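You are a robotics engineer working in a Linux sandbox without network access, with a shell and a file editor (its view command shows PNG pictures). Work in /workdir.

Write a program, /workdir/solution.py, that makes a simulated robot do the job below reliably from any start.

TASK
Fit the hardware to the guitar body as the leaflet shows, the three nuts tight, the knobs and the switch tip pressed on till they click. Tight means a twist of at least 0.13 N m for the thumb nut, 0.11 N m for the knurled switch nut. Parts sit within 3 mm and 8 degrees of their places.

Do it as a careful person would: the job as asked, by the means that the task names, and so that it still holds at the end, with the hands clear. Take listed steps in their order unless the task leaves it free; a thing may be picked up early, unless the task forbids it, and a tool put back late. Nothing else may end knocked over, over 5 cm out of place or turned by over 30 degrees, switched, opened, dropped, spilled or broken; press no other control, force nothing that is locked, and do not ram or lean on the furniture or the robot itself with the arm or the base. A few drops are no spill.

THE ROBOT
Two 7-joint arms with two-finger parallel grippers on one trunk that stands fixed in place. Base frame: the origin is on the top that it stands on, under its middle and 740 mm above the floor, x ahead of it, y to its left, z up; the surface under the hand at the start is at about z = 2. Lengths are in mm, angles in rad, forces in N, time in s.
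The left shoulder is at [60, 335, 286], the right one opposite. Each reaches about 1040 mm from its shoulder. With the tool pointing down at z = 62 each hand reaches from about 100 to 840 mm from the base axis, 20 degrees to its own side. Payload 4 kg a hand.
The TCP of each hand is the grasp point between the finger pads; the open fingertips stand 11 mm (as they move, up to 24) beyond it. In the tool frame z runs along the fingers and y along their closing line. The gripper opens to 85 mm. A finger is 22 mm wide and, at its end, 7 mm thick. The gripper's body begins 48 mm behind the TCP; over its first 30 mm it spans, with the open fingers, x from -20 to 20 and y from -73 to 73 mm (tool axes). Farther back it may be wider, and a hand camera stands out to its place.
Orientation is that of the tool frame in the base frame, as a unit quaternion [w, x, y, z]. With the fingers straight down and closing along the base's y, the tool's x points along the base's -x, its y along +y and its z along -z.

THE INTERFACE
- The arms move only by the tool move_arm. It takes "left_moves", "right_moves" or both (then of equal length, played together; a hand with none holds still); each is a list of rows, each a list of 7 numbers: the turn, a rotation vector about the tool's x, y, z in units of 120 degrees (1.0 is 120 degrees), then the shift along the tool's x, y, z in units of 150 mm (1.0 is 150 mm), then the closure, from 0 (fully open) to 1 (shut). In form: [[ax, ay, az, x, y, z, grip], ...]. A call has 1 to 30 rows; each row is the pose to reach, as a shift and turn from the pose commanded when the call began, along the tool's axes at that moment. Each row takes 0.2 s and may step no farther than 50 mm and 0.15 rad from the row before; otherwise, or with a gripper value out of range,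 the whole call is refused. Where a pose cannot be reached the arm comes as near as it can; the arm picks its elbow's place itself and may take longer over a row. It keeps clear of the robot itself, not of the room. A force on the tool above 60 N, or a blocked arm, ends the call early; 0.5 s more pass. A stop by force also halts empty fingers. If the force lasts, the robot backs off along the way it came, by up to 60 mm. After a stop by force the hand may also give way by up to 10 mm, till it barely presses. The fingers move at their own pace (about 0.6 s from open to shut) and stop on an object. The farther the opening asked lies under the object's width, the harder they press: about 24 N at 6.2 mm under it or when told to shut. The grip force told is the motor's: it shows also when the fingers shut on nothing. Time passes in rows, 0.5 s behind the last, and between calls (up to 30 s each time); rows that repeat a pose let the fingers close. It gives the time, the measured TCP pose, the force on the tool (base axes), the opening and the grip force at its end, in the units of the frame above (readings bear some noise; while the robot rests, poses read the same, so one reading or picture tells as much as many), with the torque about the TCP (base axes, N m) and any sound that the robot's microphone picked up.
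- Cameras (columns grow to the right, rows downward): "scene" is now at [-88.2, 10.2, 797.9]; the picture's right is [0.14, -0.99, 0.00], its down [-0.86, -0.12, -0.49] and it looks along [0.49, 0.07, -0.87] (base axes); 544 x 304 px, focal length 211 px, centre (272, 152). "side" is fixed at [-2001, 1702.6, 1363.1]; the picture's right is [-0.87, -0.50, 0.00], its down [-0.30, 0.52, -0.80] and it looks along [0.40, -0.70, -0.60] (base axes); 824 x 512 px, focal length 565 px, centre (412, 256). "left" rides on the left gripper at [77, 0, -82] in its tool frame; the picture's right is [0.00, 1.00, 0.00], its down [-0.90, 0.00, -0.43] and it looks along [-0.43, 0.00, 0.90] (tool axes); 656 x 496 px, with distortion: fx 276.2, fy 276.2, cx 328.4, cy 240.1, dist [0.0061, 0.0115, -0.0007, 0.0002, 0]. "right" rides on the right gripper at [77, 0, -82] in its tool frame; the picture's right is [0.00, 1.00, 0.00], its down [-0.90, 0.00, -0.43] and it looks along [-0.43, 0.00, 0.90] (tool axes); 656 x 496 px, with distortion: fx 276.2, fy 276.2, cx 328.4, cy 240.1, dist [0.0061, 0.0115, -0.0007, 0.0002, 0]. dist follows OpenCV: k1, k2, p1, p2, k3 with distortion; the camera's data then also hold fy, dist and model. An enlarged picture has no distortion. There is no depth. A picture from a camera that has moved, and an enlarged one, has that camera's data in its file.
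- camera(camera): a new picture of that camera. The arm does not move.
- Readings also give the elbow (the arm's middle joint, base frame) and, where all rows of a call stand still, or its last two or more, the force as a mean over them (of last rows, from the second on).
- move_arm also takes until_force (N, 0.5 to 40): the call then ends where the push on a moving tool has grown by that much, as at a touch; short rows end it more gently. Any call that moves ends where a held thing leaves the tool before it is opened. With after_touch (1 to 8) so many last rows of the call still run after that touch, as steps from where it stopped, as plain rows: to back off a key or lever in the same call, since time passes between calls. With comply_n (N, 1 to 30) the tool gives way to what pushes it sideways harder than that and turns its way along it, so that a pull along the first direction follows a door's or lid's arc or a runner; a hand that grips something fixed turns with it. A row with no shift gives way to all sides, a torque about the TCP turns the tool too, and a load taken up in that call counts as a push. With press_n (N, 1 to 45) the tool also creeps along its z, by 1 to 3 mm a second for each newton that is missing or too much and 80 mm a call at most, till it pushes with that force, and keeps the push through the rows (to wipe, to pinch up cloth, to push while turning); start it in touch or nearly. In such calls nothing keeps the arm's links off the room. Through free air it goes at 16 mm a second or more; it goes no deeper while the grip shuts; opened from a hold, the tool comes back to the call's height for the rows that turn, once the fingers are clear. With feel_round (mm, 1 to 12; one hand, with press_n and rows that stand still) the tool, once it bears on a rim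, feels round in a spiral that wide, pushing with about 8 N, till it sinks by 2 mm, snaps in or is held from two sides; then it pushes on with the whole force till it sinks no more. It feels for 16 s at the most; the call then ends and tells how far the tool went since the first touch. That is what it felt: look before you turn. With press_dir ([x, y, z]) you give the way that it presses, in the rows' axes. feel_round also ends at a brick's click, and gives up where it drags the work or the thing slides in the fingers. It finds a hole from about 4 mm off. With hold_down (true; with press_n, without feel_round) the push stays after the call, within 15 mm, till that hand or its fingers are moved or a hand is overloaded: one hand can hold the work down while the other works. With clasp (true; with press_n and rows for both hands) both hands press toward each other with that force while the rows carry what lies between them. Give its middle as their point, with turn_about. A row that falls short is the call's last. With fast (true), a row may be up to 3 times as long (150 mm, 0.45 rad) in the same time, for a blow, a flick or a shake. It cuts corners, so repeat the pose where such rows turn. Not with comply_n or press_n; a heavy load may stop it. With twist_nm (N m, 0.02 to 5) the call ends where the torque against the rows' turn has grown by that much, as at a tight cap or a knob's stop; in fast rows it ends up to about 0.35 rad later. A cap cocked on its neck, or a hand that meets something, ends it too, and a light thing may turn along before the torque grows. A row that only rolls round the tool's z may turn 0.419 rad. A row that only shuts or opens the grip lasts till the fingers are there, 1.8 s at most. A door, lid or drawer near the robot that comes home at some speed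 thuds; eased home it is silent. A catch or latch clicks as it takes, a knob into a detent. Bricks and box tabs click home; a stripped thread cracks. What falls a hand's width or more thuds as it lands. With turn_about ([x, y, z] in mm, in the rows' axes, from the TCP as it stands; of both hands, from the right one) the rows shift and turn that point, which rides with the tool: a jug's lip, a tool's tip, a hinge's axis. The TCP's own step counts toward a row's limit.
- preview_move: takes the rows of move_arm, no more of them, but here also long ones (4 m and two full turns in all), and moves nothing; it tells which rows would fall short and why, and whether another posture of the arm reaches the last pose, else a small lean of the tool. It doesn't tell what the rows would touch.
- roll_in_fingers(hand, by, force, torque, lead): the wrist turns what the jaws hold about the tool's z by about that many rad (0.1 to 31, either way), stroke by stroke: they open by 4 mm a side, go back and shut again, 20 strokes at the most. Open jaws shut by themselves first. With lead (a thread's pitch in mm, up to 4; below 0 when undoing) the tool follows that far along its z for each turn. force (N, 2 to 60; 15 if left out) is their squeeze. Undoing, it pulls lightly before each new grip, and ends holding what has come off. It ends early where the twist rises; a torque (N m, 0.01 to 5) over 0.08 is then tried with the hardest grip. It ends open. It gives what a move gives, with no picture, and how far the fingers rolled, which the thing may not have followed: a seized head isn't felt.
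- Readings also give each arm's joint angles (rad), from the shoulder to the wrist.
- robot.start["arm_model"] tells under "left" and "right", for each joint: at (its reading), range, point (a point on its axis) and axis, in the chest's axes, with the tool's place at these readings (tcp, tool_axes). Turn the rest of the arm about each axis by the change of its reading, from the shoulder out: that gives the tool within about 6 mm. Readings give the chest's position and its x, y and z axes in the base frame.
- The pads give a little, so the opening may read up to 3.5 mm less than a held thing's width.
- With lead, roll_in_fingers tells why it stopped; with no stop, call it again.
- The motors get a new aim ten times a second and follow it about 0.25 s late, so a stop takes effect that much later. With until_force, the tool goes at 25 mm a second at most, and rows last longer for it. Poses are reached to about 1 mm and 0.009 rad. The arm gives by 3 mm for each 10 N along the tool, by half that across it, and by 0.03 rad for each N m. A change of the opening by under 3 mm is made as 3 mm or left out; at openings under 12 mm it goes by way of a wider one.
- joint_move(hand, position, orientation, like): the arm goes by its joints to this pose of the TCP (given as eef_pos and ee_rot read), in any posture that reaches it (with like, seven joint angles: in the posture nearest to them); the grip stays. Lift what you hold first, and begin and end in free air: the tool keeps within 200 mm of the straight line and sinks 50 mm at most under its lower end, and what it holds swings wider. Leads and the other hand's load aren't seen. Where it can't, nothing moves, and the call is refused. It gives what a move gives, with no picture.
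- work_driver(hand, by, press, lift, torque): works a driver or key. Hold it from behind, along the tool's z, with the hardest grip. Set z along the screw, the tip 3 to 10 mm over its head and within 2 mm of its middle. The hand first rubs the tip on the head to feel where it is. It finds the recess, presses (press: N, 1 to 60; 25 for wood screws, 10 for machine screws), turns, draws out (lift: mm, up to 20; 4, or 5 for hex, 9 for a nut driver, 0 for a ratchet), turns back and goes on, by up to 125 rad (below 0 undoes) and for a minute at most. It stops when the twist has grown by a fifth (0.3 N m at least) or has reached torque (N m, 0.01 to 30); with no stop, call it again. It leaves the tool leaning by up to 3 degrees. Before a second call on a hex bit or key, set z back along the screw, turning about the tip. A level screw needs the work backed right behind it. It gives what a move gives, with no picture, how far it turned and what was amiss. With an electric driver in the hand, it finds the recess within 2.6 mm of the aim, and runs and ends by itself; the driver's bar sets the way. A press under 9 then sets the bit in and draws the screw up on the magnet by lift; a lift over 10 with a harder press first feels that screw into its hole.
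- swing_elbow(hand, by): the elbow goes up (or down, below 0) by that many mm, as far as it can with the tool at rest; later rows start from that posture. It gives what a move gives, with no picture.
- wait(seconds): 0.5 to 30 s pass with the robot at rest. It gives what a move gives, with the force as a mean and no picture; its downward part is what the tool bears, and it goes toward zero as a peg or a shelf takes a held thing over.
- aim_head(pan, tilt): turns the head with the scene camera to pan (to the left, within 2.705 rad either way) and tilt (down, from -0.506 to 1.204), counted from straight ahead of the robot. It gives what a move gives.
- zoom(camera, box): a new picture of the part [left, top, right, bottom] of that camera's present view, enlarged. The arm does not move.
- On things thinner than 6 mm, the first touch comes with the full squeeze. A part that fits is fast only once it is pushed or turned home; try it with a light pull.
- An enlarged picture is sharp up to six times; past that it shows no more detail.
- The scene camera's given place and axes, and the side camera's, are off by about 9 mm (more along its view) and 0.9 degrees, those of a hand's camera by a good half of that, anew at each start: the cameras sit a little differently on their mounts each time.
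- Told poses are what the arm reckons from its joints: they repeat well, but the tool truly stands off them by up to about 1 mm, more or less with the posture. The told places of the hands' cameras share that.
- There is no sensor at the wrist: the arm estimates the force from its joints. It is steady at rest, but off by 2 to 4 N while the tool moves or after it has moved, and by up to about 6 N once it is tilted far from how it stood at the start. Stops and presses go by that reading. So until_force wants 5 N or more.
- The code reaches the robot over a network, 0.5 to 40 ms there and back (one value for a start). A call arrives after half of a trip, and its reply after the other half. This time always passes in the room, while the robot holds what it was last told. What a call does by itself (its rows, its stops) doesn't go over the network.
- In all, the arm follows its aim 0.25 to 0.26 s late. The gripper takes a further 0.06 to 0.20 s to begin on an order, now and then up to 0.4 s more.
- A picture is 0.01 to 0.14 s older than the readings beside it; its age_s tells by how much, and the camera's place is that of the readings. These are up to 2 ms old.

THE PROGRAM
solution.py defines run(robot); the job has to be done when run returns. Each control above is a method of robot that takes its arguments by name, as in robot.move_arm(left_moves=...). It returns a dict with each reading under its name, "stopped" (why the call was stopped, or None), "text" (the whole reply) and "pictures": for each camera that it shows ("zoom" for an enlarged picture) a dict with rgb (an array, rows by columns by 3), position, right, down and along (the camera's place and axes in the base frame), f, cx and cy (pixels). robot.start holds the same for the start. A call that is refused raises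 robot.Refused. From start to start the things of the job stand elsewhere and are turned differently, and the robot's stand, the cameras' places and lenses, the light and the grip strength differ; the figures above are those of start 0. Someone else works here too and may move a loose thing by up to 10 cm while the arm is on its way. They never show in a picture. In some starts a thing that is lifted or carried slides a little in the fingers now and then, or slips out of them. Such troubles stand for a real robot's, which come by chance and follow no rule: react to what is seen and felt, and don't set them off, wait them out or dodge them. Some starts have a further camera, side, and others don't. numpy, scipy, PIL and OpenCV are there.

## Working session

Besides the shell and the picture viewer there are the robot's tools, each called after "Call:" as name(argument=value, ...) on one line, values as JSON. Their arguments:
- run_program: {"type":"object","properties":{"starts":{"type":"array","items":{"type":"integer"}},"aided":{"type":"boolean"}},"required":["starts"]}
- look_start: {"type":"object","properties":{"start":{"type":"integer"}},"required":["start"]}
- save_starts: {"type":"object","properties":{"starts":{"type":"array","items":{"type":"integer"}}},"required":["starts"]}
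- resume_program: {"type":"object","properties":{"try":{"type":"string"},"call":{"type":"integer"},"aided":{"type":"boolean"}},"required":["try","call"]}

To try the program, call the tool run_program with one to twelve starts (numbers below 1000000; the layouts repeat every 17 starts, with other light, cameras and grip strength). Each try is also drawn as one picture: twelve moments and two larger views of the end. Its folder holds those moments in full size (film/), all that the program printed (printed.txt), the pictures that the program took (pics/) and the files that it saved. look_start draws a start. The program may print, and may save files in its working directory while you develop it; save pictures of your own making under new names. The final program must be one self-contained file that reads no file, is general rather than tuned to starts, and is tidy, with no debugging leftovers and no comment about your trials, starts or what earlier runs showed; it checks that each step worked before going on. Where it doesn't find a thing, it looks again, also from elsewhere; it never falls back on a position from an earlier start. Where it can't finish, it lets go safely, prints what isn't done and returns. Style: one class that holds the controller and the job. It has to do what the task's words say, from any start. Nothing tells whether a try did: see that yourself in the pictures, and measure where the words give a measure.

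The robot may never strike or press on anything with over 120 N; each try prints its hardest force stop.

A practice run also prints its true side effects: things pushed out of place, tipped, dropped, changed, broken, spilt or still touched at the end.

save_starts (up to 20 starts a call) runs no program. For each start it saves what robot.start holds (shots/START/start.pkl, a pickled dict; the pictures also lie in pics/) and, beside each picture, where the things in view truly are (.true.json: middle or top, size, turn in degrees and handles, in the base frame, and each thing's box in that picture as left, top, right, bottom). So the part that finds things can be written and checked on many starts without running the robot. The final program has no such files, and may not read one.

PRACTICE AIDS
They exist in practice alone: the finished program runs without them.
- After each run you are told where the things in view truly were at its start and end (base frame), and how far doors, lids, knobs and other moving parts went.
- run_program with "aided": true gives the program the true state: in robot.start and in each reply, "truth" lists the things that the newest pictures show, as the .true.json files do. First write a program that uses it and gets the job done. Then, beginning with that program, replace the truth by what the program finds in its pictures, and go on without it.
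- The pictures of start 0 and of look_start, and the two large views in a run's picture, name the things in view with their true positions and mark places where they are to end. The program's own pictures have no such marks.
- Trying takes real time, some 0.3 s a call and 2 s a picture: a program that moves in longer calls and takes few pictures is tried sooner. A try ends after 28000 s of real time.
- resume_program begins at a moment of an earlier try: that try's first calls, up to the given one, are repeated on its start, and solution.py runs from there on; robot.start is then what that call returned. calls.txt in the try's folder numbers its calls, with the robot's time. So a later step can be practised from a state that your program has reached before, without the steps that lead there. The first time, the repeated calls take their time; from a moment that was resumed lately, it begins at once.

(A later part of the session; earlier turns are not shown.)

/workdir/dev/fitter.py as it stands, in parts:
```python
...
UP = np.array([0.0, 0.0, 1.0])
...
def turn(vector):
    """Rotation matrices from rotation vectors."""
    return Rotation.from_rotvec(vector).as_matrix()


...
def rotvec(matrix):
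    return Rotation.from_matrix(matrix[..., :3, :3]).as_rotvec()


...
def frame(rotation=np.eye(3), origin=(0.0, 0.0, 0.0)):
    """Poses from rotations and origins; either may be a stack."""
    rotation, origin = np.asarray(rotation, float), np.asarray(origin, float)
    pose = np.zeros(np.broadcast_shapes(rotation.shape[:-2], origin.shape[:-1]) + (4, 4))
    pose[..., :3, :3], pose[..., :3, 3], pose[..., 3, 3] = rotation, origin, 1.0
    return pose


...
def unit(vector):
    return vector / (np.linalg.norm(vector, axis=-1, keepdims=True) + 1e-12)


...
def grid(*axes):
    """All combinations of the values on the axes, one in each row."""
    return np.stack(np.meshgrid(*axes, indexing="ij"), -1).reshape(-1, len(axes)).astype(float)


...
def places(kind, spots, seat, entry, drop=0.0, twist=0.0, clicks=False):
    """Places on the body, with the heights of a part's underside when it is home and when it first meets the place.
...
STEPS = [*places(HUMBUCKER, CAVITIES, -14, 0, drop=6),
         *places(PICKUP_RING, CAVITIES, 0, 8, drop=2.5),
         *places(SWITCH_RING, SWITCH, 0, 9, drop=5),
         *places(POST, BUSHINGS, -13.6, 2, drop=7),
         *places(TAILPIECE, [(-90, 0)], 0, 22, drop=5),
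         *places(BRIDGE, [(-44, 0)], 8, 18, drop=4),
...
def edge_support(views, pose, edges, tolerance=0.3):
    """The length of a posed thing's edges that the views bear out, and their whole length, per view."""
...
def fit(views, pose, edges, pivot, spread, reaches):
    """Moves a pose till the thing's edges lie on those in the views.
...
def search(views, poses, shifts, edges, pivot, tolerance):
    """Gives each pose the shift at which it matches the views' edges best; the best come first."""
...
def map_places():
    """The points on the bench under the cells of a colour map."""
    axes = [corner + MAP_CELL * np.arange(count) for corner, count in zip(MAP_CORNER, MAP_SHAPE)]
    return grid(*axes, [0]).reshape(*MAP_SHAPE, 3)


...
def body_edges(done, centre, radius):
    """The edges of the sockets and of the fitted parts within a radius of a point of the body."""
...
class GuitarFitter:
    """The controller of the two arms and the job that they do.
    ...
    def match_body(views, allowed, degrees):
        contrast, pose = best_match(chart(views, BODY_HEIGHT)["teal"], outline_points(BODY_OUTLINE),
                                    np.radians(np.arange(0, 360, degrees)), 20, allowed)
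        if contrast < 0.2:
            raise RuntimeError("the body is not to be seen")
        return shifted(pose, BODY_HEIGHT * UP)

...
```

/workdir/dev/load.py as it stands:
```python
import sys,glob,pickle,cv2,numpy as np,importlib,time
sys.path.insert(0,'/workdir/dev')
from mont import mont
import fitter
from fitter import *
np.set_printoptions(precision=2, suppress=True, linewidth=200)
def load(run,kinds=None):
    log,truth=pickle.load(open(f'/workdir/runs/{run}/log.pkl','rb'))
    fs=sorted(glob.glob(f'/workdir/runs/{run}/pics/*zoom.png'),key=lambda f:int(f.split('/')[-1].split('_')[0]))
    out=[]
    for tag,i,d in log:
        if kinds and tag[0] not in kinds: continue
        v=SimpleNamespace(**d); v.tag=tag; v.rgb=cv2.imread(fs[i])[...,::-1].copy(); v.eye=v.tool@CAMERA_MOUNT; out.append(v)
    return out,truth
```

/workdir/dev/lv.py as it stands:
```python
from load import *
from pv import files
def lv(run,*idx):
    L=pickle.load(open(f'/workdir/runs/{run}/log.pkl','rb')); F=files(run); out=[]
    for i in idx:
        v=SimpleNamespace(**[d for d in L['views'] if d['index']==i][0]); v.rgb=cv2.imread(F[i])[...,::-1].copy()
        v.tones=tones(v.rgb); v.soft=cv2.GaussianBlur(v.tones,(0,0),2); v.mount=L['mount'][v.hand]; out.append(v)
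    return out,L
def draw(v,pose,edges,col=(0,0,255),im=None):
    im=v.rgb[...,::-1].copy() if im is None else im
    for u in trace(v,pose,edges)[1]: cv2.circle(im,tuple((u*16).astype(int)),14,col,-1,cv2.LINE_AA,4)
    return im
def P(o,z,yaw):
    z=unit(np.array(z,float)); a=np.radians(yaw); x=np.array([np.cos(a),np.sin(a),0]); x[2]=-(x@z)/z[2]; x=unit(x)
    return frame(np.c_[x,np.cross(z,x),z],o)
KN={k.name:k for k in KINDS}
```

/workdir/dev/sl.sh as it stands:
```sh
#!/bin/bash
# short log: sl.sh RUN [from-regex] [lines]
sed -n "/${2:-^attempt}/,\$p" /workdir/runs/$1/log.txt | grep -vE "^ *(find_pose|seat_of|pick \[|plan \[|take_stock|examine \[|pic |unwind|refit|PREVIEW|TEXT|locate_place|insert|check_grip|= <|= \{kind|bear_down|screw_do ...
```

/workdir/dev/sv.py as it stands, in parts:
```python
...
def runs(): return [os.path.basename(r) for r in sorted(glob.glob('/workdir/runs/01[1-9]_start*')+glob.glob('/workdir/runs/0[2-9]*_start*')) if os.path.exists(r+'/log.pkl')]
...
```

Call:
run_program(starts=[5,22,39,56], aided=true)

```text
start 5: the program ran to its end; ended at 283 s after 122 calls; force stops 0; side effects: none; picture: runs/021_start5/film.png
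truly, at the start (base frame, mm): guitar body middle [337.0, 51.0, 37.0], turned -87.0 degrees; humbucker middle [380.0, -312.0, 31.0], turned -175.0 degrees; pickup ring middle [594.0, -343.0, 4.0], turned 144.0 degrees; bridge post middle [554.0, 397.0, 16.0], turned -169.0 degrees; humbucker middle [259.0, -352.0, 26.0], turned -23.0 degrees; pickup ring middle [483.0, -361.0, 16.0], turned 170.0 degrees; bridge middle [443.0, 308.0, 7.0], turned 89.0 degrees; tailpiece middle [449.0, 467.0, 10.0], turned -90.0 degrees; switch ring middle [483.0, -229.0, 27.0], turned -90.0 degrees; black volume knob middle [435.0, 386.0, 9.0], turned -56.0 degrees; cream tone knob middle [385.0, 504.0, 9.0], turned 97.0 degrees; black volume knob middle [315.0, 369.0, 27.0], turned 95.0 degrees; cream tone knob middle [347.0, 426.0, 27.0], turned 107.0 degrees; knurled switch nut middle [426.0, -377.0, 4.0], turned 32.0 degrees; guitar leaflet middle [634.0, 62.0, 133.0], turned -91.0 degrees; knob board middle [273.0, 397.0, 9.0], turned -90.0 degrees
truly, at the end (base frame, mm): guitar body middle [337.0, 51.0, 37.0], turned -87.0 degrees; humbucker middle [380.0, -312.0, 31.0], turned -175.0 degrees; pickup ring middle [594.0, -343.0, 4.0], turned 144.0 degrees; bridge post middle [554.0, 397.0, 16.0], turned -169.0 degrees; humbucker middle [259.0, -352.0, 26.0], turned -23.0 degrees; pickup ring middle [483.0, -361.0, 16.0], turned 170.0 degrees; bridge middle [523.0, 503.0, 7.0], turned 31.0 degrees; tailpiece middle [597.0, 488.0, 7.0], turned -164.0 degrees; switch ring middle [483.0, -229.0, 27.0], turned -90.0 degrees; black volume knob middle [435.0, 386.0, 9.0], turned -56.0 degrees; cream tone knob middle [385.0, 504.0, 9.0], turned 97.0 degrees; black volume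 knob middle [315.0, 369.0, 27.0], turned 95.0 degrees; cream tone knob middle [347.0, 426.0, 27.0], turned 107.0 degrees; knurled switch nut middle [426.0, -377.0, 4.0], turned 32.0 degrees; switch tip middle [216.0, -223.0, 6.0], turned -13.0 degrees; filter capacitor middle [435.0, 598.0, 50.0], turned -90.0 degrees
EXP tailpiece S ('L', 0.7, 11, 0, 2, 0) w13.9 open18.5 freeTrue miss0.0 -> U moved [-8.47 -3.27  6.57] 0.82
EXP bridge S ('L', 0.6, 8, -41, 2, 0, True, 11) w11.3 open14.4 freeTrue miss-0.0 -> S moved [6.06 1.21 6.82] 0.60
EXP bridge S ('L', 0.7, 9, -41, 2, 0, True, 11) w10.8 open15.1 freeTrue miss0.2 -> S moved [7.23 2.33 6.8 ] 0.65
EXP bridge S ('L', 0.8, 10, -41, 2, 0, True, 11) w10.8 open14.9 freeTrue miss0.7 -> S moved [8.   2.3  7.07] 0.56

start 22: the program ran to its end; ended at 177 s after 78 calls; force stops 0; side effects: none; picture: runs/021_start22/film.png
truly, at the start (base frame, mm): guitar body middle [337.0, 51.0, 37.0], turned -87.0 degrees; humbucker middle [380.0, -312.0, 31.0], turned -174.0 degrees; pickup ring middle [594.0, -343.0, 4.0], turned 144.0 degrees; bridge post middle [554.0, 397.0, 16.0], turned -169.0 degrees; humbucker middle [259.0, -352.0, 26.0], turned -23.0 degrees; pickup ring middle [483.0, -361.0, 16.0], turned 170.0 degrees; bridge middle [443.0, 308.0, 7.0], turned 89.0 degrees; tailpiece middle [449.0, 467.0, 10.0], turned -90.0 degrees; switch ring middle [483.0, -229.0, 27.0], turned -90.0 degrees; thumb nut middle [259.0, 466.0, 24.0], turned 39.0 degrees; black volume knob middle [435.0, 386.0, 9.0], turned -56.0 degrees; cream tone knob middle [385.0, 504.0, 9.0], turned 97.0 degrees; black volume knob middle [315.0, 370.0, 27.0], turned 95.0 degrees; cream tone knob middle [346.0, 426.0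, 27.0], turned 107.0 degrees; knurled switch nut middle [426.0, -377.0, 4.0], turned 32.0 degrees; switch tip middle [216.0, -223.0, 6.0], turned -13.0 degrees
truly, at the end (base frame, mm): guitar body middle [337.0, 51.0, 37.0], turned -87.0 degrees; humbucker middle [380.0, -312.0, 31.0], turned -174.0 degrees; pickup ring middle [594.0, -343.0, 4.0], turned 144.0 degrees; bridge post middle [631.0, 363.0, 8.0], turned -133.0 degrees; humbucker middle [259.0, -352.0, 26.0], turned -23.0 degrees; pickup ring middle [483.0, -361.0, 16.0], turned 170.0 degrees; bridge middle [509.0, 498.0, 7.0], turned -158.0 degrees; tailpiece middle [612.0, 493.0, 10.0], turned 89.0 degrees; switch ring middle [483.0, -229.0, 27.0], turned -90.0 degrees; thumb nut middle [259.0, 466.0, 24.0], turned 39.0 degrees; black volume knob middle [435.0, 386.0, 9.0], turned -56.0 degrees; cream tone knob middle [385.0, 504.0, 9.0], turned 97.0 degrees; black volume knob middle [315.0, 370.0, 27.0], turned 95.0 degrees; cream tone knob middle [346.0, 426.0, 27.0], turned 107.0 degrees; knurled switch nut middle [426.0, -377.0, 4.0], turned 32.0 degrees; switch tip middle [216.0, -223.0, 6.0], turned -13.0 degrees
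EXP tailpiece S ('L', 0.7, 11, 0, 2, 2) w13.9 open17.7 freeTrue miss1.1 -> S moved [6.91 2.93 8.97] 0.71
EXP bridge S ('L', 0.8, 10, -41, 2, 0, True, 11) w10.7 open15.1 freeTrue miss-0.1 -> U moved [-6.18 -1.57  6.34] 0.55

start 39: the program ran to its end; ended at 169 s after 74 calls; force stops 0; side effects: none; picture: runs/021_start39/film.png
truly, at the start (base frame, mm): guitar body middle [337.0, 51.0, 37.0], turned -87.0 degrees; humbucker middle [380.0, -312.0, 31.0], turned -174.0 degrees; pickup ring middle [594.0, -343.0, 4.0], turned 144.0 degrees; bridge post middle [554.0, 397.0, 16.0], turned -169.0 degrees; humbucker middle [259.0, -352.0, 26.0], turned -23.0 degrees; pickup ring middle [483.0, -361.0, 16.0], turned 170.0 degrees; bridge middle [443.0, 308.0, 7.0], turned 89.0 degrees; tailpiece middle [449.0, 467.0, 10.0], turned -90.0 degrees; switch ring middle [483.0, -229.0, 27.0], turned -90.0 degrees; black volume knob middle [435.0, 386.0, 9.0], turned -56.0 degrees; cream tone knob middle [385.0, 504.0, 9.0], turned 97.0 degrees; black volume knob middle [315.0, 370.0, 27.0], turned 95.0 degrees; cream tone knob middle [346.0, 426.0, 27.0], turned 107.0 degrees; knurled switch nut middle [426.0, -377.0, 4.0], turned 32.0 degrees; switch tip middle [216.0, -223.0, 6.0], turned -13.0 degrees; knob board middle [273.0, 397.0, 9.0], turned -90.0 degrees
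truly, at the end (base frame, mm): guitar body middle [337.0, 51.0, 37.0], turned -87.0 degrees; humbucker middle [380.0, -312.0, 31.0], turned -174.0 degrees; pickup ring middle [594.0, -343.0, 4.0], turned 144.0 degrees; bridge post middle [554.0, 397.0, 16.0], turned -169.0 degrees; humbucker middle [259.0, -352.0, 26.0], turned -23.0 degrees; pickup ring middle [483.0, -361.0, 16.0], turned 170.0 degrees; bridge middle [511.0, 498.0, 7.0], turned -155.0 degrees; tailpiece middle [601.0, 488.0, 7.0], turned -162.0 degrees; switch ring middle [483.0, -229.0, 27.0], turned -90.0 degrees; black volume knob middle [435.0, 386.0, 9.0], turned -56.0 degrees; cream tone knob middle [385.0, 504.0, 9.0], turned 97.0 degrees; black volume knob middle [315.0, 370.0, 27.0], turned 95.0 degrees; cream tone knob middle [346.0, 426.0, 27.0], turned 107.0 degrees; knurled switch nut middle [426.0, -377.0, 4.0], turned 32.0 degrees; switch tip middle [216.0, -223.0, 6.0], turned -13.0 degrees; filter capacitor middle [435.0, 598.0, 50.0], turned -90.0 degrees
EXP tailpiece S ('L', 0.8, 12, 0, 2, 0) w14.0 open18.5 freeTrue miss-0.1 -> U moved [-4.83 -0.61  6.56] 0.79
EXP bridge S ('L', 0.7, 9, -41, 2, 0, True, 11) w11.2 open14.3 freeTrue miss0.1 -> U moved [-4.48 -1.25  6.86] 0.57

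start 56: the program ran to its end; ended at 332 s after 142 calls; force stops 0; side effects: none; picture: runs/021_start56/film.png
truly, at the start (base frame, mm): guitar body middle [337.0, 51.0, 37.0], turned -87.0 degrees; humbucker middle [380.0, -312.0, 31.0], turned -174.0 degrees; pickup ring middle [594.0, -343.0, 4.0], turned 144.0 degrees; bridge post middle [554.0, 397.0, 16.0], turned -169.0 degrees; humbucker middle [259.0, -352.0, 26.0], turned -23.0 degrees; pickup ring middle [483.0, -361.0, 16.0], turned 170.0 degrees; bridge middle [443.0, 308.0, 7.0], turned 89.0 degrees; tailpiece middle [449.0, 467.0, 10.0], turned -90.0 degrees; switch ring middle [483.0, -229.0, 27.0], turned -90.0 degrees; thumb nut middle [259.0, 466.0, 24.0], turned 39.0 degrees; black volume knob middle [435.0, 386.0, 9.0], turned -56.0 degrees; cream tone knob middle [385.0, 504.0, 9.0], turned 97.0 degrees; black volume knob middle [315.0, 370.0, 27.0], turned 95.0 degrees; cream tone knob middle [346.0, 426.0, 27.0], turned 107.0 degrees; knurled switch nut middle [426.0, -377.0, 4.0], turned 32.0 degrees; guitar leaflet middle [634.0, 63.0, 133.0], turned -91.0 degrees
truly, at the end (base frame, mm): guitar body middle [337.0, 51.0, 37.0], turned -87.0 degrees; humbucker middle [380.0, -312.0, 31.0], turned -174.0 degrees; pickup ring middle [594.0, -343.0, 4.0], turned 144.0 degrees; bridge post middle [554.0, 397.0, 16.0], turned -169.0 degrees; humbucker middle [259.0, -352.0, 26.0], turned -23.0 degrees; pickup ring middle [483.0, -361.0, 16.0], turned 170.0 degrees; bridge middle [512.0, 498.0, 7.0], turned -155.0 degrees; tailpiece middle [601.0, 489.0, 7.0], turned -163.0 degrees; thumb nut middle [259.0, 466.0, 24.0], turned 39.0 degrees; black volume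 knob middle [435.0, 386.0, 9.0], turned -56.0 degrees; cream tone knob middle [385.0, 504.0, 9.0], turned 97.0 degrees; black volume knob middle [315.0, 370.0, 27.0], turned 95.0 degrees; cream tone knob middle [346.0, 426.0, 27.0], turned 107.0 degrees; knurled switch nut middle [426.0, -377.0, 4.0], turned 32.0 degrees; switch tip middle [216.0, -223.0, 6.0], turned -13.0 degrees; filter capacitor middle [435.0, 598.0, 50.0], turned -90.0 degrees
EXP tailpiece S ('L', 0.6, 10, 0, 2, 0) w14.1 open18.2 freeTrue miss0.0 -> U moved [-4.95 -1.3   6.07] 0.84
EXP bridge S ('L', 0.5, 7, -41, 2, 0, True, 11) w11.2 open14.7 freeTrue miss-0.3 -> S moved [0.79 1.3  6.34] 0.60
EXP bridge S ('L', 0.6, 8, -41, 2, 0, True, 11) w10.9 open15.4 freeTrue miss0.4 -> S moved [9.94 2.89 6.51] 0.53
EXP bridge S ('L', 0.7, 9, -41, 2, 0, True, 11) w11.2 open14.7 freeTrue miss0.1 -> S moved [7.99 2.68 6.48] 0.56
EXP bridge S ('L', 0.8, 10, -41, 2, 0, True, 11) w11.2 open14.7 freeTrue miss0.3 -> U moved [-3.95 -1.61  6.56] 0.71
```

```bash
cd /workdir/dev; export OMP_NUM_THREADS=1; cat > t2.py <<'E'
from sv import *
S={'left':np.array([60,335.]),'right':np.array([60,-335.])}
def dd(h,p,z):
    o=S['left' if h=='right' else 'right']; w=(p-309.5*z)[:2]; e=w+120*unit(S[h]-w)
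    return np.linalg.norm(p[:2]-o),np.linalg.norm(w-o),np.linalg.norm(e-o)
seen=set()
for r in runs():
    if r<'015': continue
    L=open(f'/workdir/runs/{r}/log.txt').read().split('\n')
    for i,l in enumerate(L):
        m=re.search(r'FLY failed (\w+) <\[(.*?)\] z\[(.*?)\] yaw(\S+)> strain (\S+)',l)
        if m:
            p=np.array(m[2].split(),float); z=np.array(m[3].split(),float); k=(m[1],tuple(p.round(-1)))
            if k in seen: continue
            seen.add(k); pv=[x for x in L[i-4:i] if 'PREVIEW' in x]
            print(r,m[1],p.round(),z,m[4],m[5][:5],np.round(dd(m[1],p,z)),pv[-1].strip()[10:130] if pv else '')
ok=[]
for r in runs():
    if r<'015': continue
    for v in pickle.load(open(f'/workdir/runs/{r}/log.pkl','rb'))['views']:
        d=dd(v['hand'],v['tool'][:3,3],v['tool'][:3,2]); ok.append((min(d),v['hand'],v['tool'][:3,3].round(),np.round(d)))
for o in sorted(ok,key=lambda o:o[0])[:25:2]: print(o[1:])
E
python3 t2.py 2>&1 | cut -c1-260; ./sl.sh 016_start357 "^attempt .step12" 40 200
```

```text
015_start340 left [ 148. -462.   82.] [-0.29 -0.43 -0.86] -142.54 1.225 [154. 178. 190.] 
015_start340 left [ -69. -445.  124.] [ 0.28 -0.56 -0.78] -13.04 1.797 [169. 224. 249.] 
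015_start340 left [ -35. -453.  116.] [ 0.29 -0.43 -0.86] -83.41 1.778 [151. 185. 201.] 
016_start358 right [151. 455.  71.] [-0.21  0.3  -0.93] 147.66 2.303 [150. 159. 158.]  right hand would fall short: row 14, 15, 16, 17, 18, 19, 20, 21, 22, 23 (row 14: the arm would meet the other arm; shor
016_start358 left [193. 283. 117.] [-0.  0. -1.] -85.54 inf [633. 633. 662.]  left hand would fall short: row 13 (row 13: joint 4 at its end (1 is at the shoulder); short by 1.0 mm and 0.175 rad; n
016_start365 right [316.  92. 150.] [-0.01  0.01 -1.  ] -45.00 0.179 [353. 357. 400.]  right hand would fall short: row 9, 10, 11, 12, 13, 14, 15, 16, 17 (row 9: joint 6, 7 at its end (1 is at the shoulder)
016_start365 left [ 185. -404.  326.] [ 0.38 -0.49 -0.78] -156.42 0.368 [143.  83. 203.]  left hand would fall short: row 18, 19, 20, 21, 22, 23 (row 18: the arm would meet the other arm; short by 4.0 mm and 0
016_start365 right [188. 442. 304.] [ 0.37  0.5  -0.78] 106.85 0.606 [167.  50. 168.]  right hand would fall short: row 12, 13, 14, 15, 16, 17, 18 (row 12: the arm would meet the other arm; short by 12.0 mm
('left', array([ 227., -370.,  316.]), array([171.,  97., 203.]))
('right', array([159., 302., 335.]), array([104., 176., 287.]))
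('right', array([196., 464.,  94.]), array([187., 106., 149.]))
('right', array([187., 397.,  98.]), array([141., 114., 171.]))
('right', array([227., 349., 296.]), array([167., 115., 224.]))
('right', array([149., 261., 101.]), array([116., 217., 282.]))
('right', array([108.,  53., 149.]), array([286., 120., 231.]))
('right', array([114., 224., 312.]), array([123., 123., 234.]))
('right', array([205., 410.,  63.]), array([163., 129., 198.]))
('right', array([116., 218., 301.]), array([130., 194., 309.]))
('right', array([190., 337.,  84.]), array([130., 223., 244.]))
('right', array([227., 449.,  92.]), array([202., 133., 170.]))
('left', array([ 136., -225.,   70.]), array([133., 317., 429.]))
attempt [step12] #707 t1729.1 cpu110
 drag [{kind=switch tip pose=<[ 444.42 -231.98 4.59] z[ 0.95 -0.29 0.07] yaw60.78> share=0.747}] #707 t1729.1 cpu114
 examined nothing for switch tip at [ 424.25 -206.16 5.15]
attempt [step12] #722 t1758.3 cpu117
 examined TRUE [450.0,-236.0,6.0] yaw75.0 T90 z[-1.0,13.0] est [ 451.09 -235.51 4.46] switch tip 0.73 z[ 0.96 -0.26 0.03]
 drag [{kind=switch tip pose=<[ 442.89 -233.26 4.18] z[ 0.96 -0.26 0.03] yaw67.93> share=0.727}] #737 t1775.5 cpu123
 !! there is no room for the fingers
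 !! there is no room for the fingers
attempt [step12] #737 t1775.5 cpu123
 examined TRUE [450.0,-236.0,6.0] yaw75.0 T90 z[-1.0,13.0] est [ 451.29 -235.67 4.06] switch tip 0.66 z[ 0.96 -0.26 0.04]
 drag [{kind=switch tip pose=<[ 443.09 -233.44 3.75] z[ 0.96 -0.26 0.04] yaw67.09> share=0.665}] #752 t1795.8 cpu131
 !! there is no room for the fingers
 !! there is no room for the fingers
attempt [step12] #752 t1795.8 cpu131
 examined TRUE [450.0,-236.0,6.0] yaw75.0 T90 z[-1.0,13.0] est [ 451.03 -235.37 4.7 ] switch tip 0.72 z[ 0.97 -0.26 0.03]
 drag [{kind=switch tip pose=<[ 442.82 -233.15 4.48] z[ 0.97 -0.26 0.03] yaw69.38> share=0.718}] #767 t1817.4 cpu139
 !! there is no room for the fingers
 !! there is no room for the fingers
attempt [step12] #767 t1817.4 cpu139
 examined TRUE [450.0,-236.0,6.0] yaw75.0 T90 z[-1.0,13.0] est [ 451.16 -235.42 4.35] switch tip 0.70 z[ 0.96 -0.26 0.05]
 drag [{kind=switch tip pose=<[ 442.97 -233.2 3.95] z[ 0.96 -0.26 0.05] yaw64.94> share=0.702}] #782 t1838.6 cpu147
 !! there is no room for the fingers
 !! there is no room for the fingers
attempt [step12] #782 t1838.6 cpu147
 examined TRUE [450.0,-236.0,6.0] yaw75.0 T90 z[-1.0,13.0] est [ 451.01 -235.6 4.89] switch tip 0.75 z[ 0.96 -0.26 0.03]
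 drag [{kind=switch tip pose=<[ 442.81 -233.35 4.64] z[ 0.96 -0.26 0.03] yaw68.44> share=0.755}] #797 t1861.7 cpu155
 !! there is no room for the fingers
 !! there is no room for the fingers
attempt [step12] #797 t1861.7 cpu155
 examined TRUE [450.0,-236.0,6.0] yaw75.0 T90 z[-1.0,13.0] est [ 451.18 -235.38 4.43] switch tip 0.69 z[ 0.97 -0.26 0.03]
 drag [{kind=switch tip pose=<[ 442.97 -233.19 4.17] z[ 0.97 -0.26 0.03] yaw68.52> share=0.686}] #812 t1882.3 cpu162
 !! there is no room for the fingers
 !! there is no room for the fingers
attempt [step12] #812 t1882.3 cpu162
 examined TRUE [450.0,-236.0,6.0] yaw75.0 T90 z[-1.0,13.0] est [ 451.22 -235.07 4.71] switch tip 0.71 z[ 0.96 -0.26 0.03]
 drag [{kind=switch tip pose=<[ 443.03 -232.82 4.47] z[ 0.96 -0.26 0.03] yaw68.73> share=0.706}] #827 t1902.8 cpu169
 examined nothing for switch tip at [ 422.93 -206.78 4.71]
attempt [step12] #842 t1930.2 cpu173
 examined TRUE [436.0,-231.0,9.0] yaw104.0 T0 z[0.0,17.0] est [ 436.47 -230.41 7.48] switch tip 0.69 z[-0. -0. 1.]
 = {part={kind=switch tip pose=<[ 436.48 -230.4 -1.02] z[-0. -0. 1.] yaw-0.00> share=0.692} hand=left width=11.4 pose=<[ 438.4 -223.18 24.79] z[ 0. 0. -1.] yaw75.00> gap=6. direct=True cost=2.516}
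```

```bash
cd /workdir/dev; grep -c "drag \[" /workdir/runs/01[2-6]_*/log.txt | grep -v ":0"; for r in 016_start357 014_start4 014_start5; do grep -A6 "drag \[" /workdir/runs/$r/log.txt | grep -E "drag|move_arm|bear_down" | cut -c1-330 | grep -B1 -A2 "\[5\.\]" | sed -E 's/<\[[^>]*>( <\[[^>]*>){3,}//'; done; grep -E "body <" /workdir/runs/016_start357/log.txt | head -1; grep -A12 "drag \[" /workdir/runs/016_start357/log.txt | grep "pic v" | head -3; grep -B30 "^attempt .step12. #707" /workdir/runs/016_start357/log.txt | head -0; grep -B5 "examined TRUE.*switch tip" /workdir/runs/016_start357/log.txt | grep "pic v" | head
```

```text
/workdir/runs/016_start357/log.txt:8
/workdir/runs/016_start364/log.txt:2
 drag [{kind=switch tip pose=<[ 444.42 -231.98    4.59] z[ 0.95 -0.29  0.07] yaw60.78> merit=39.07 share=0.747}] #707 t1729.1 cpu114
  #710 move_arm right [5.] -> t1742.0 [454.1, -227.6, 35.2] F[1.4, 1.0, 0.6] M[-0.2, 0.07, 0.03] w0.0 STOP=None {}
  bear_down [right 8. [ <[ 449.26 -224.52   33.42] z[ 0.  0. -1.] yaw90
   #711 move_arm right [8. [-0. -0. 1.]] -> t1746.6 [429.7, -202.9, 26.1] F[7.1, -6.4, 7.3] M[-0.13, 0.05, -0.22] w0.0 STOP=None {}
--
 drag [{kind=switch tip pose=<[ 443.03 -232.82    4.47] z[ 0.96 -0.26  0.03] yaw68.73> merit=34.53 share=0.706}] #827 t1902.8 cpu169
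  #830 move_arm right [5.] -> t1914.0 [450.6, -228.2, 35.3] F[0.6, 0.8, 3.5] M[-0.26, 0.18, -0.08] w0.0 STOP=None {}
  bear_down [right 8. [ <[ 447.22 -224.79   32.93] z[ 0.  0. -1.] yaw90
   #831 move_arm right [8. [-0. -0. 1.]] -> t1918.5 [426.3, -202.7, 26.1] F[6.1, -5.2, 7.4] M[-0.18, 0.04, -0.02] w0.0 STOP=None {}
   body <[365.48  25.15  45.26] z[ 0. -0.  1.] yaw-89.89> boards [<[375.67 336.12  -0.  ] z[-0. -0.  1.] yaw0.06> <[ 375.32 -313.44   -0.  ] z[ 0. -0.  1.] yaw0.06>] leaflet <[536.  12.   0.] z[0. 0. 1.] yaw-1.00>
   pic v152 right at [ 423. -243.  114.] tilt1 aimerr [-0.13  0.4   0.4 ] q[-0.   0.5 -0.4  2.   0.3  0.7  1.1]
   pic v153 right at [ 406. -307.   96.] tilt19 aimerr [ 0.13  0.17 -0.21] q[-0.5  0.7 -0.5  1.9  0.1  0.9  1.7]
  pic v159 right at [ 548. -282.  250.] tilt0 aimerr [-0.16  0.99  0.12] q[-0.2  0.5 -0.5  1.4  0.3  1.3  1.4]
   pic v58 right at [ 414. -266.   88.] tilt0 aimerr [ 0.04  0.59 -0.11] q[-0.2  0.5 -0.6  2.1  0.5  0.6  1.4]
    pic v157 right at [ 469. -341.   87.] tilt24 aimerr [0.06 0.7  0.37] q[-0.5  0.9 -0.6  1.5  0.2  1.2  2. ]
    pic v158 right at [ 412. -267.   87.] tilt0 aimerr [ 0.12 -0.29  0.26] q[-0.2  0.5 -0.5  2.1  0.4  0.6  1.5]
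    pic v162 right at [ 429. -336.   94.] tilt19 aimerr [0.12 0.49 0.11] q[-0.6  0.7 -0.6  1.8  0.1  0.9  1.7]
    pic v163 right at [ 413. -267.   87.] tilt0 aimerr [ 0.16  0.77 -0.32] q[-0.2  0.5 -0.5  2.1  0.4  0.6  1.5]
    pic v167 right at [ 429. -337.   94.] tilt19 aimerr [ 0.2  -0.24  0.74] q[-0.5  0.7 -0.5  1.8  0.1  0.9  1.8]
    pic v168 right at [ 413. -267.   86.] tilt0 aimerr [ 0.67  0.42 -0.41] q[-0.2  0.5 -0.5  2.1  0.4  0.6  1.5]
    pic v172 right at [ 428. -337.   94.] tilt19 aimerr [ 0.47 -0.26  0.25] q[-0.5  0.7 -0.5  1.8  0.1  0.9  1.8]
    pic v173 right at [ 412. -267.   87.] tilt0 aimerr [0.21 0.19 0.33] q[-0.1  0.5 -0.4  2.1  0.3  0.6  1.6]
    pic v177 right at [ 403. -310.  110.] tilt0 aimerr [ 0.49  0.   -0.38] q[ 0.1  0.4 -0.   2.1  0.   0.6  0.3]
```

```bash
cd /workdir/dev; export OMP_NUM_THREADS=1; cat lv.py; cat src/28_edges.py | sed -n '/^def search/,$p'; cat > t3.py <<'E'
from sv import *
for r in runs():
    if r<'016' or r>'017': continue
    T=open(f'/workdir/runs/{r}/log.txt').read()
    b=re.search(r'body <\[(.*?)\]',T); b=np.array(b[1].split(),float); out=[]
    for m in re.finditer(r'locate_place \[(\w+) step(\d+)\].*?support body_edges\S* (\d+)/(\d+)=(\S+).*?= <\[(.*?)\]',T,re.S):
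        out.append(f"{m[2]}:{m[5]}/{np.hypot(*(np.array(m[6].split(),float)-b)[:2]):.1f}")
    print(r[4:],' '.join(out))
E
python3 t3.py; sed -n '/measure_body \[\[v280/,+8p' /workdir/runs/016_start365/log.txt | cut -c1-200
```

```text
from load import *
from pv import files
def lv(run,*idx):
    L=pickle.load(open(f'/workdir/runs/{run}/log.pkl','rb')); F=files(run); out=[]
    for i in idx:
        v=SimpleNamespace(**[d for d in L['views'] if d['index']==i][0]); v.rgb=cv2.imread(F[i])[...,::-1].copy()
        v.tones=tones(v.rgb); v.soft=cv2.GaussianBlur(v.tones,(0,0),2); v.mount=L['mount'][v.hand]; out.append(v)
    return out,L
def draw(v,pose,edges,col=(0,0,255),im=None):
    im=v.rgb[...,::-1].copy() if im is None else im
    for u in trace(v,pose,edges)[1]: cv2.circle(im,tuple((u*16).astype(int)),14,col,-1,cv2.LINE_AA,4)
    return im
def P(o,z,yaw):
    z=unit(np.array(z,float)); a=np.radians(yaw); x=np.array([np.cos(a),np.sin(a),0]); x[2]=-(x@z)/z[2]; x=unit(x)
    return frame(np.c_[x,np.cross(z,x),z],o)
KN={k.name:k for k in KINDS}
def search(views, poses, shifts, edges, pivot, tolerance):
    """Gives each pose the shift at which it matches the views' edges best; the best come first."""
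    merit = np.zeros((len(poses), len(shifts)), np.float32)
    centre = np.mean([carry(pose, pivot) for pose in poses], 0)
    for view in views:
        origin, scale = project(view, centre)
        maps, size = edge_maps(view, tolerance * scale)
        moves = np.rint((project(view, centre + shifts)[0] - origin) / size).astype(int)
        border = np.abs(moves).max() + 2
        maps = np.pad(maps - 0.22, ((0, 0), (border, border), (border, border)))
        moves = (moves @ [1, maps.shape[2]]).astype(np.int32)
        for row, pose in enumerate(poses):
            _, pixels, normals, _, length = trace(view, pose, edges)
            column, line = ((pixels + 0.5) / size + border).astype(int).T
            layer = np.rint(np.arctan2(normals[:, 1], normals[:, 0]) / np.pi * 8).astype(int) % 8
            cells = np.ravel_multi_index((layer, line, column), maps.shape).astype(np.int32)
            merit[row] += length.astype(np.float32) @ maps.take(cells[:, None] + moves)
    return shifted(np.asarray(poses), shifts[merit.argmax(1)])[np.argsort(-merit.max(1))]


start357 0:0.91/0.3 1:0.96/0.7 2:0.77/0.7 3:0.79/0.5 4:0.71/0.5 5:0.91/0.2 6:0.91/0.4 7:0.53/0.5 8:0.73/0.5 9:0.75/0.4 9:0.73/0.8 10:0.76/0.0 11:0.83/0.6 12:0.69/0.6 13:0.63/0.1 14:0.72/0.6 15:0.62/0.2 16:0.70/0.3
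start358 0:0.88/1.0 1:0.94/0.3 2:0.85/0.3 3:0.86/0.4 4:0.70/0.0 5:0.90/0.3 6:0.89/0.2 7:0.51/0.2 8:0.69/1.5 9:0.76/1.2 9:0.73/1.3 10:0.80/1.7 11:0.78/0.5 12:0.63/0.4 13:0.79/0.5
start360 0:0.92/0.0 1:0.96/0.2 2:0.79/0.8 3:0.78/0.9 4:0.67/0.8 5:0.85/0.4 6:0.88/0.1 7:0.56/0.2 8:0.58/0.9 9:0.77/0.8 10:0.82/0.4 11:0.79/0.2 11:0.78/0.3 12:0.66/0.7 13:0.74/0.1 14:0.81/0.1 15:0.76/0.2 16:0.84/0.2
start362 0:0.88/0.2 1:0.94/0.5 2:0.69/0.8 3:0.76/1.0 4:0.63/0.7 5:0.79/0.1 6:0.95/0.1
start364 0:0.91/0.4 1:0.94/0.8 2:0.80/0.7 3:0.80/1.3 4:0.62/0.6 5:0.77/0.6 6:0.93/0.0 7:0.51/0.4 8:0.71/0.2 9:0.69/0.5 10:0.83/0.5 11:0.78/0.5 12:0.63/0.2 13:0.62/0.2 14:0.59/0.2 15:0.62/0.4 16:0.74/0.7
start365 0:0.97/1.0 1:0.96/0.9 2:0.75/0.3 3:0.82/0.9 4:0.73/1.0 5:0.86/0.8 6:0.89/0.7 7:0.53/0.5 8:0.67/0.5 9:0.77/0.7 10:0.78/0.3 10:0.76/0.2 10:0.32/0.8
start369 0:0.93/0.2 1:0.97/0.4 2:0.88/0.4 3:0.80/0.2 4:0.69/0.5 5:0.91/0.1 6:0.91/0.1 7:0.49/0.1 8:0.72/0.3 9:0.77/0.5 10:0.79/0.4 11:0.82/0.2 12:0.66/0.8 13:0.65/0.3 14:0.69/0.4 15:0.78/0.2 16:0.72/0.2
start371 0:0.84/0.4 1:0.82/0.8 2:0.76/0.9 3:0.80/0.5 4:0.69/0.7 5:0.74/1.6 6:0.89/0.9
   measure_body [[v280 v281 v282 v283 v284 v285 v286 v287 v288 v289 v290 v291]] #1325 t2957.1 cpu389
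    pic v296 left at [179.  76. 142.] tilt0 aimerr [-0.39  0.19 -0.05] q[ 0.6  0.3 -0.7  2.2  0.3  0.7 -0.7]
    pic v297 left at [136. -26. 138.] tilt0 aimerr [-0.3   0.01 -0.12] q[ 0.9  0.4 -0.6  2.   0.4  0.8 -1. ]
    pic v298 left at [351.  91. 132.] tilt9 aimerr [0.03 0.01 0.33] q[ 0.1  0.4 -0.7  2.1  0.5  0.6 -0.1]
    pic v299 left at [341.   7. 134.] tilt9 aimerr [0.36 0.35 0.12] q[ 0.3  0.5 -0.8  2.   0.6  0.7 -0. ]
    support body_edges.< 826/2586=0.32
    !! the body is not where it seemed to be
   !! the body is not where it seemed to be
  !! the body is not where it seemed to be
```

```bash
cd /workdir/dev; export OMP_NUM_THREADS=1; cat > t4.py <<'E'
from sv import *
run='016_start365'
V,L=lv(run,*range(280,292)); C,_=lv(run,296,297,298,299)
f=GuitarFitter.__new__(GuitarFitter); places=map_places()
true=L['body']; print('true',true[:3,3],np.degrees(np.arctan2(true[1,0],true[0,0])))
def sh(b): return f"{(b[:3,3]-true[:3,3]).round(1)} {np.degrees(rotvec(b@np.linalg.inv(true))[2]):.1f}"
al=np.linalg.norm(places[...,:2]-true[:2,3],axis=2)<260
b=GuitarFitter.match_body(V,al,4); print('match',sh(b))
e=body_edges(STEPS[:10],np.zeros(3),200)
b1=fit(V,b,e,np.zeros(3),[5,5,1,1e-4,1e-4,.03],[6,4,2.5,1.5,1]); print('fit',sh(b1))
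near=np.arange(-14,14.1,2)
t=time.time(); b2=search(V,b@frame(turn(np.radians(range(-5,6))[:,None]*UP)),grid(near,near,[0]),e,np.zeros(3),2.5)[0]; print('search',sh(b2),time.time()-t)
b2=fit(V,b2,e,np.zeros(3),[5,5,1,1e-4,1e-4,.03],[4,2.5,1.5,1]); print('fit',sh(b2))
e=body_edges(STEPS[:10],np.zeros(3),200)
for s in (b,b1):
    t=time.time(); b3=search(C,s@frame(turn(np.radians(range(-5,6))[:,None]*UP)),grid(near,near,[0]),e,np.zeros(3),2.0)[0]; print('close search',sh(b3),time.time()-t)
    b3=fit(C,b3,e,np.zeros(3),[3,3,2,1e-4,1e-4,.02],[3,2,1.2,.7,.5]); print('fit',sh(b3),np.divide(*edge_support(C,b3,e,.5)))
E
python3 t4.py
```

```text
true [262.94 -10.14  46.11] 1.1482076083008064
match [ 5.1 -1.9 -1.1] -1.1
fit [1.8 0.  0.1] 0.0
search [-2.9  0.1 -1.1] -0.1 2.1144838333129883
fit [-2.3  0.1 -0.2] -0.2
close search [-0.9  0.1 -1.1] -0.1 1.616382122039795
fit [-1.6 -0.2 -0.6] -0.2 0.7139094723839658
close search [-2.2  0.   0.1] 0.0 0.6871531009674072
fit [-1.6 -0.2 -0.6] -0.2 0.7136237761926079
```

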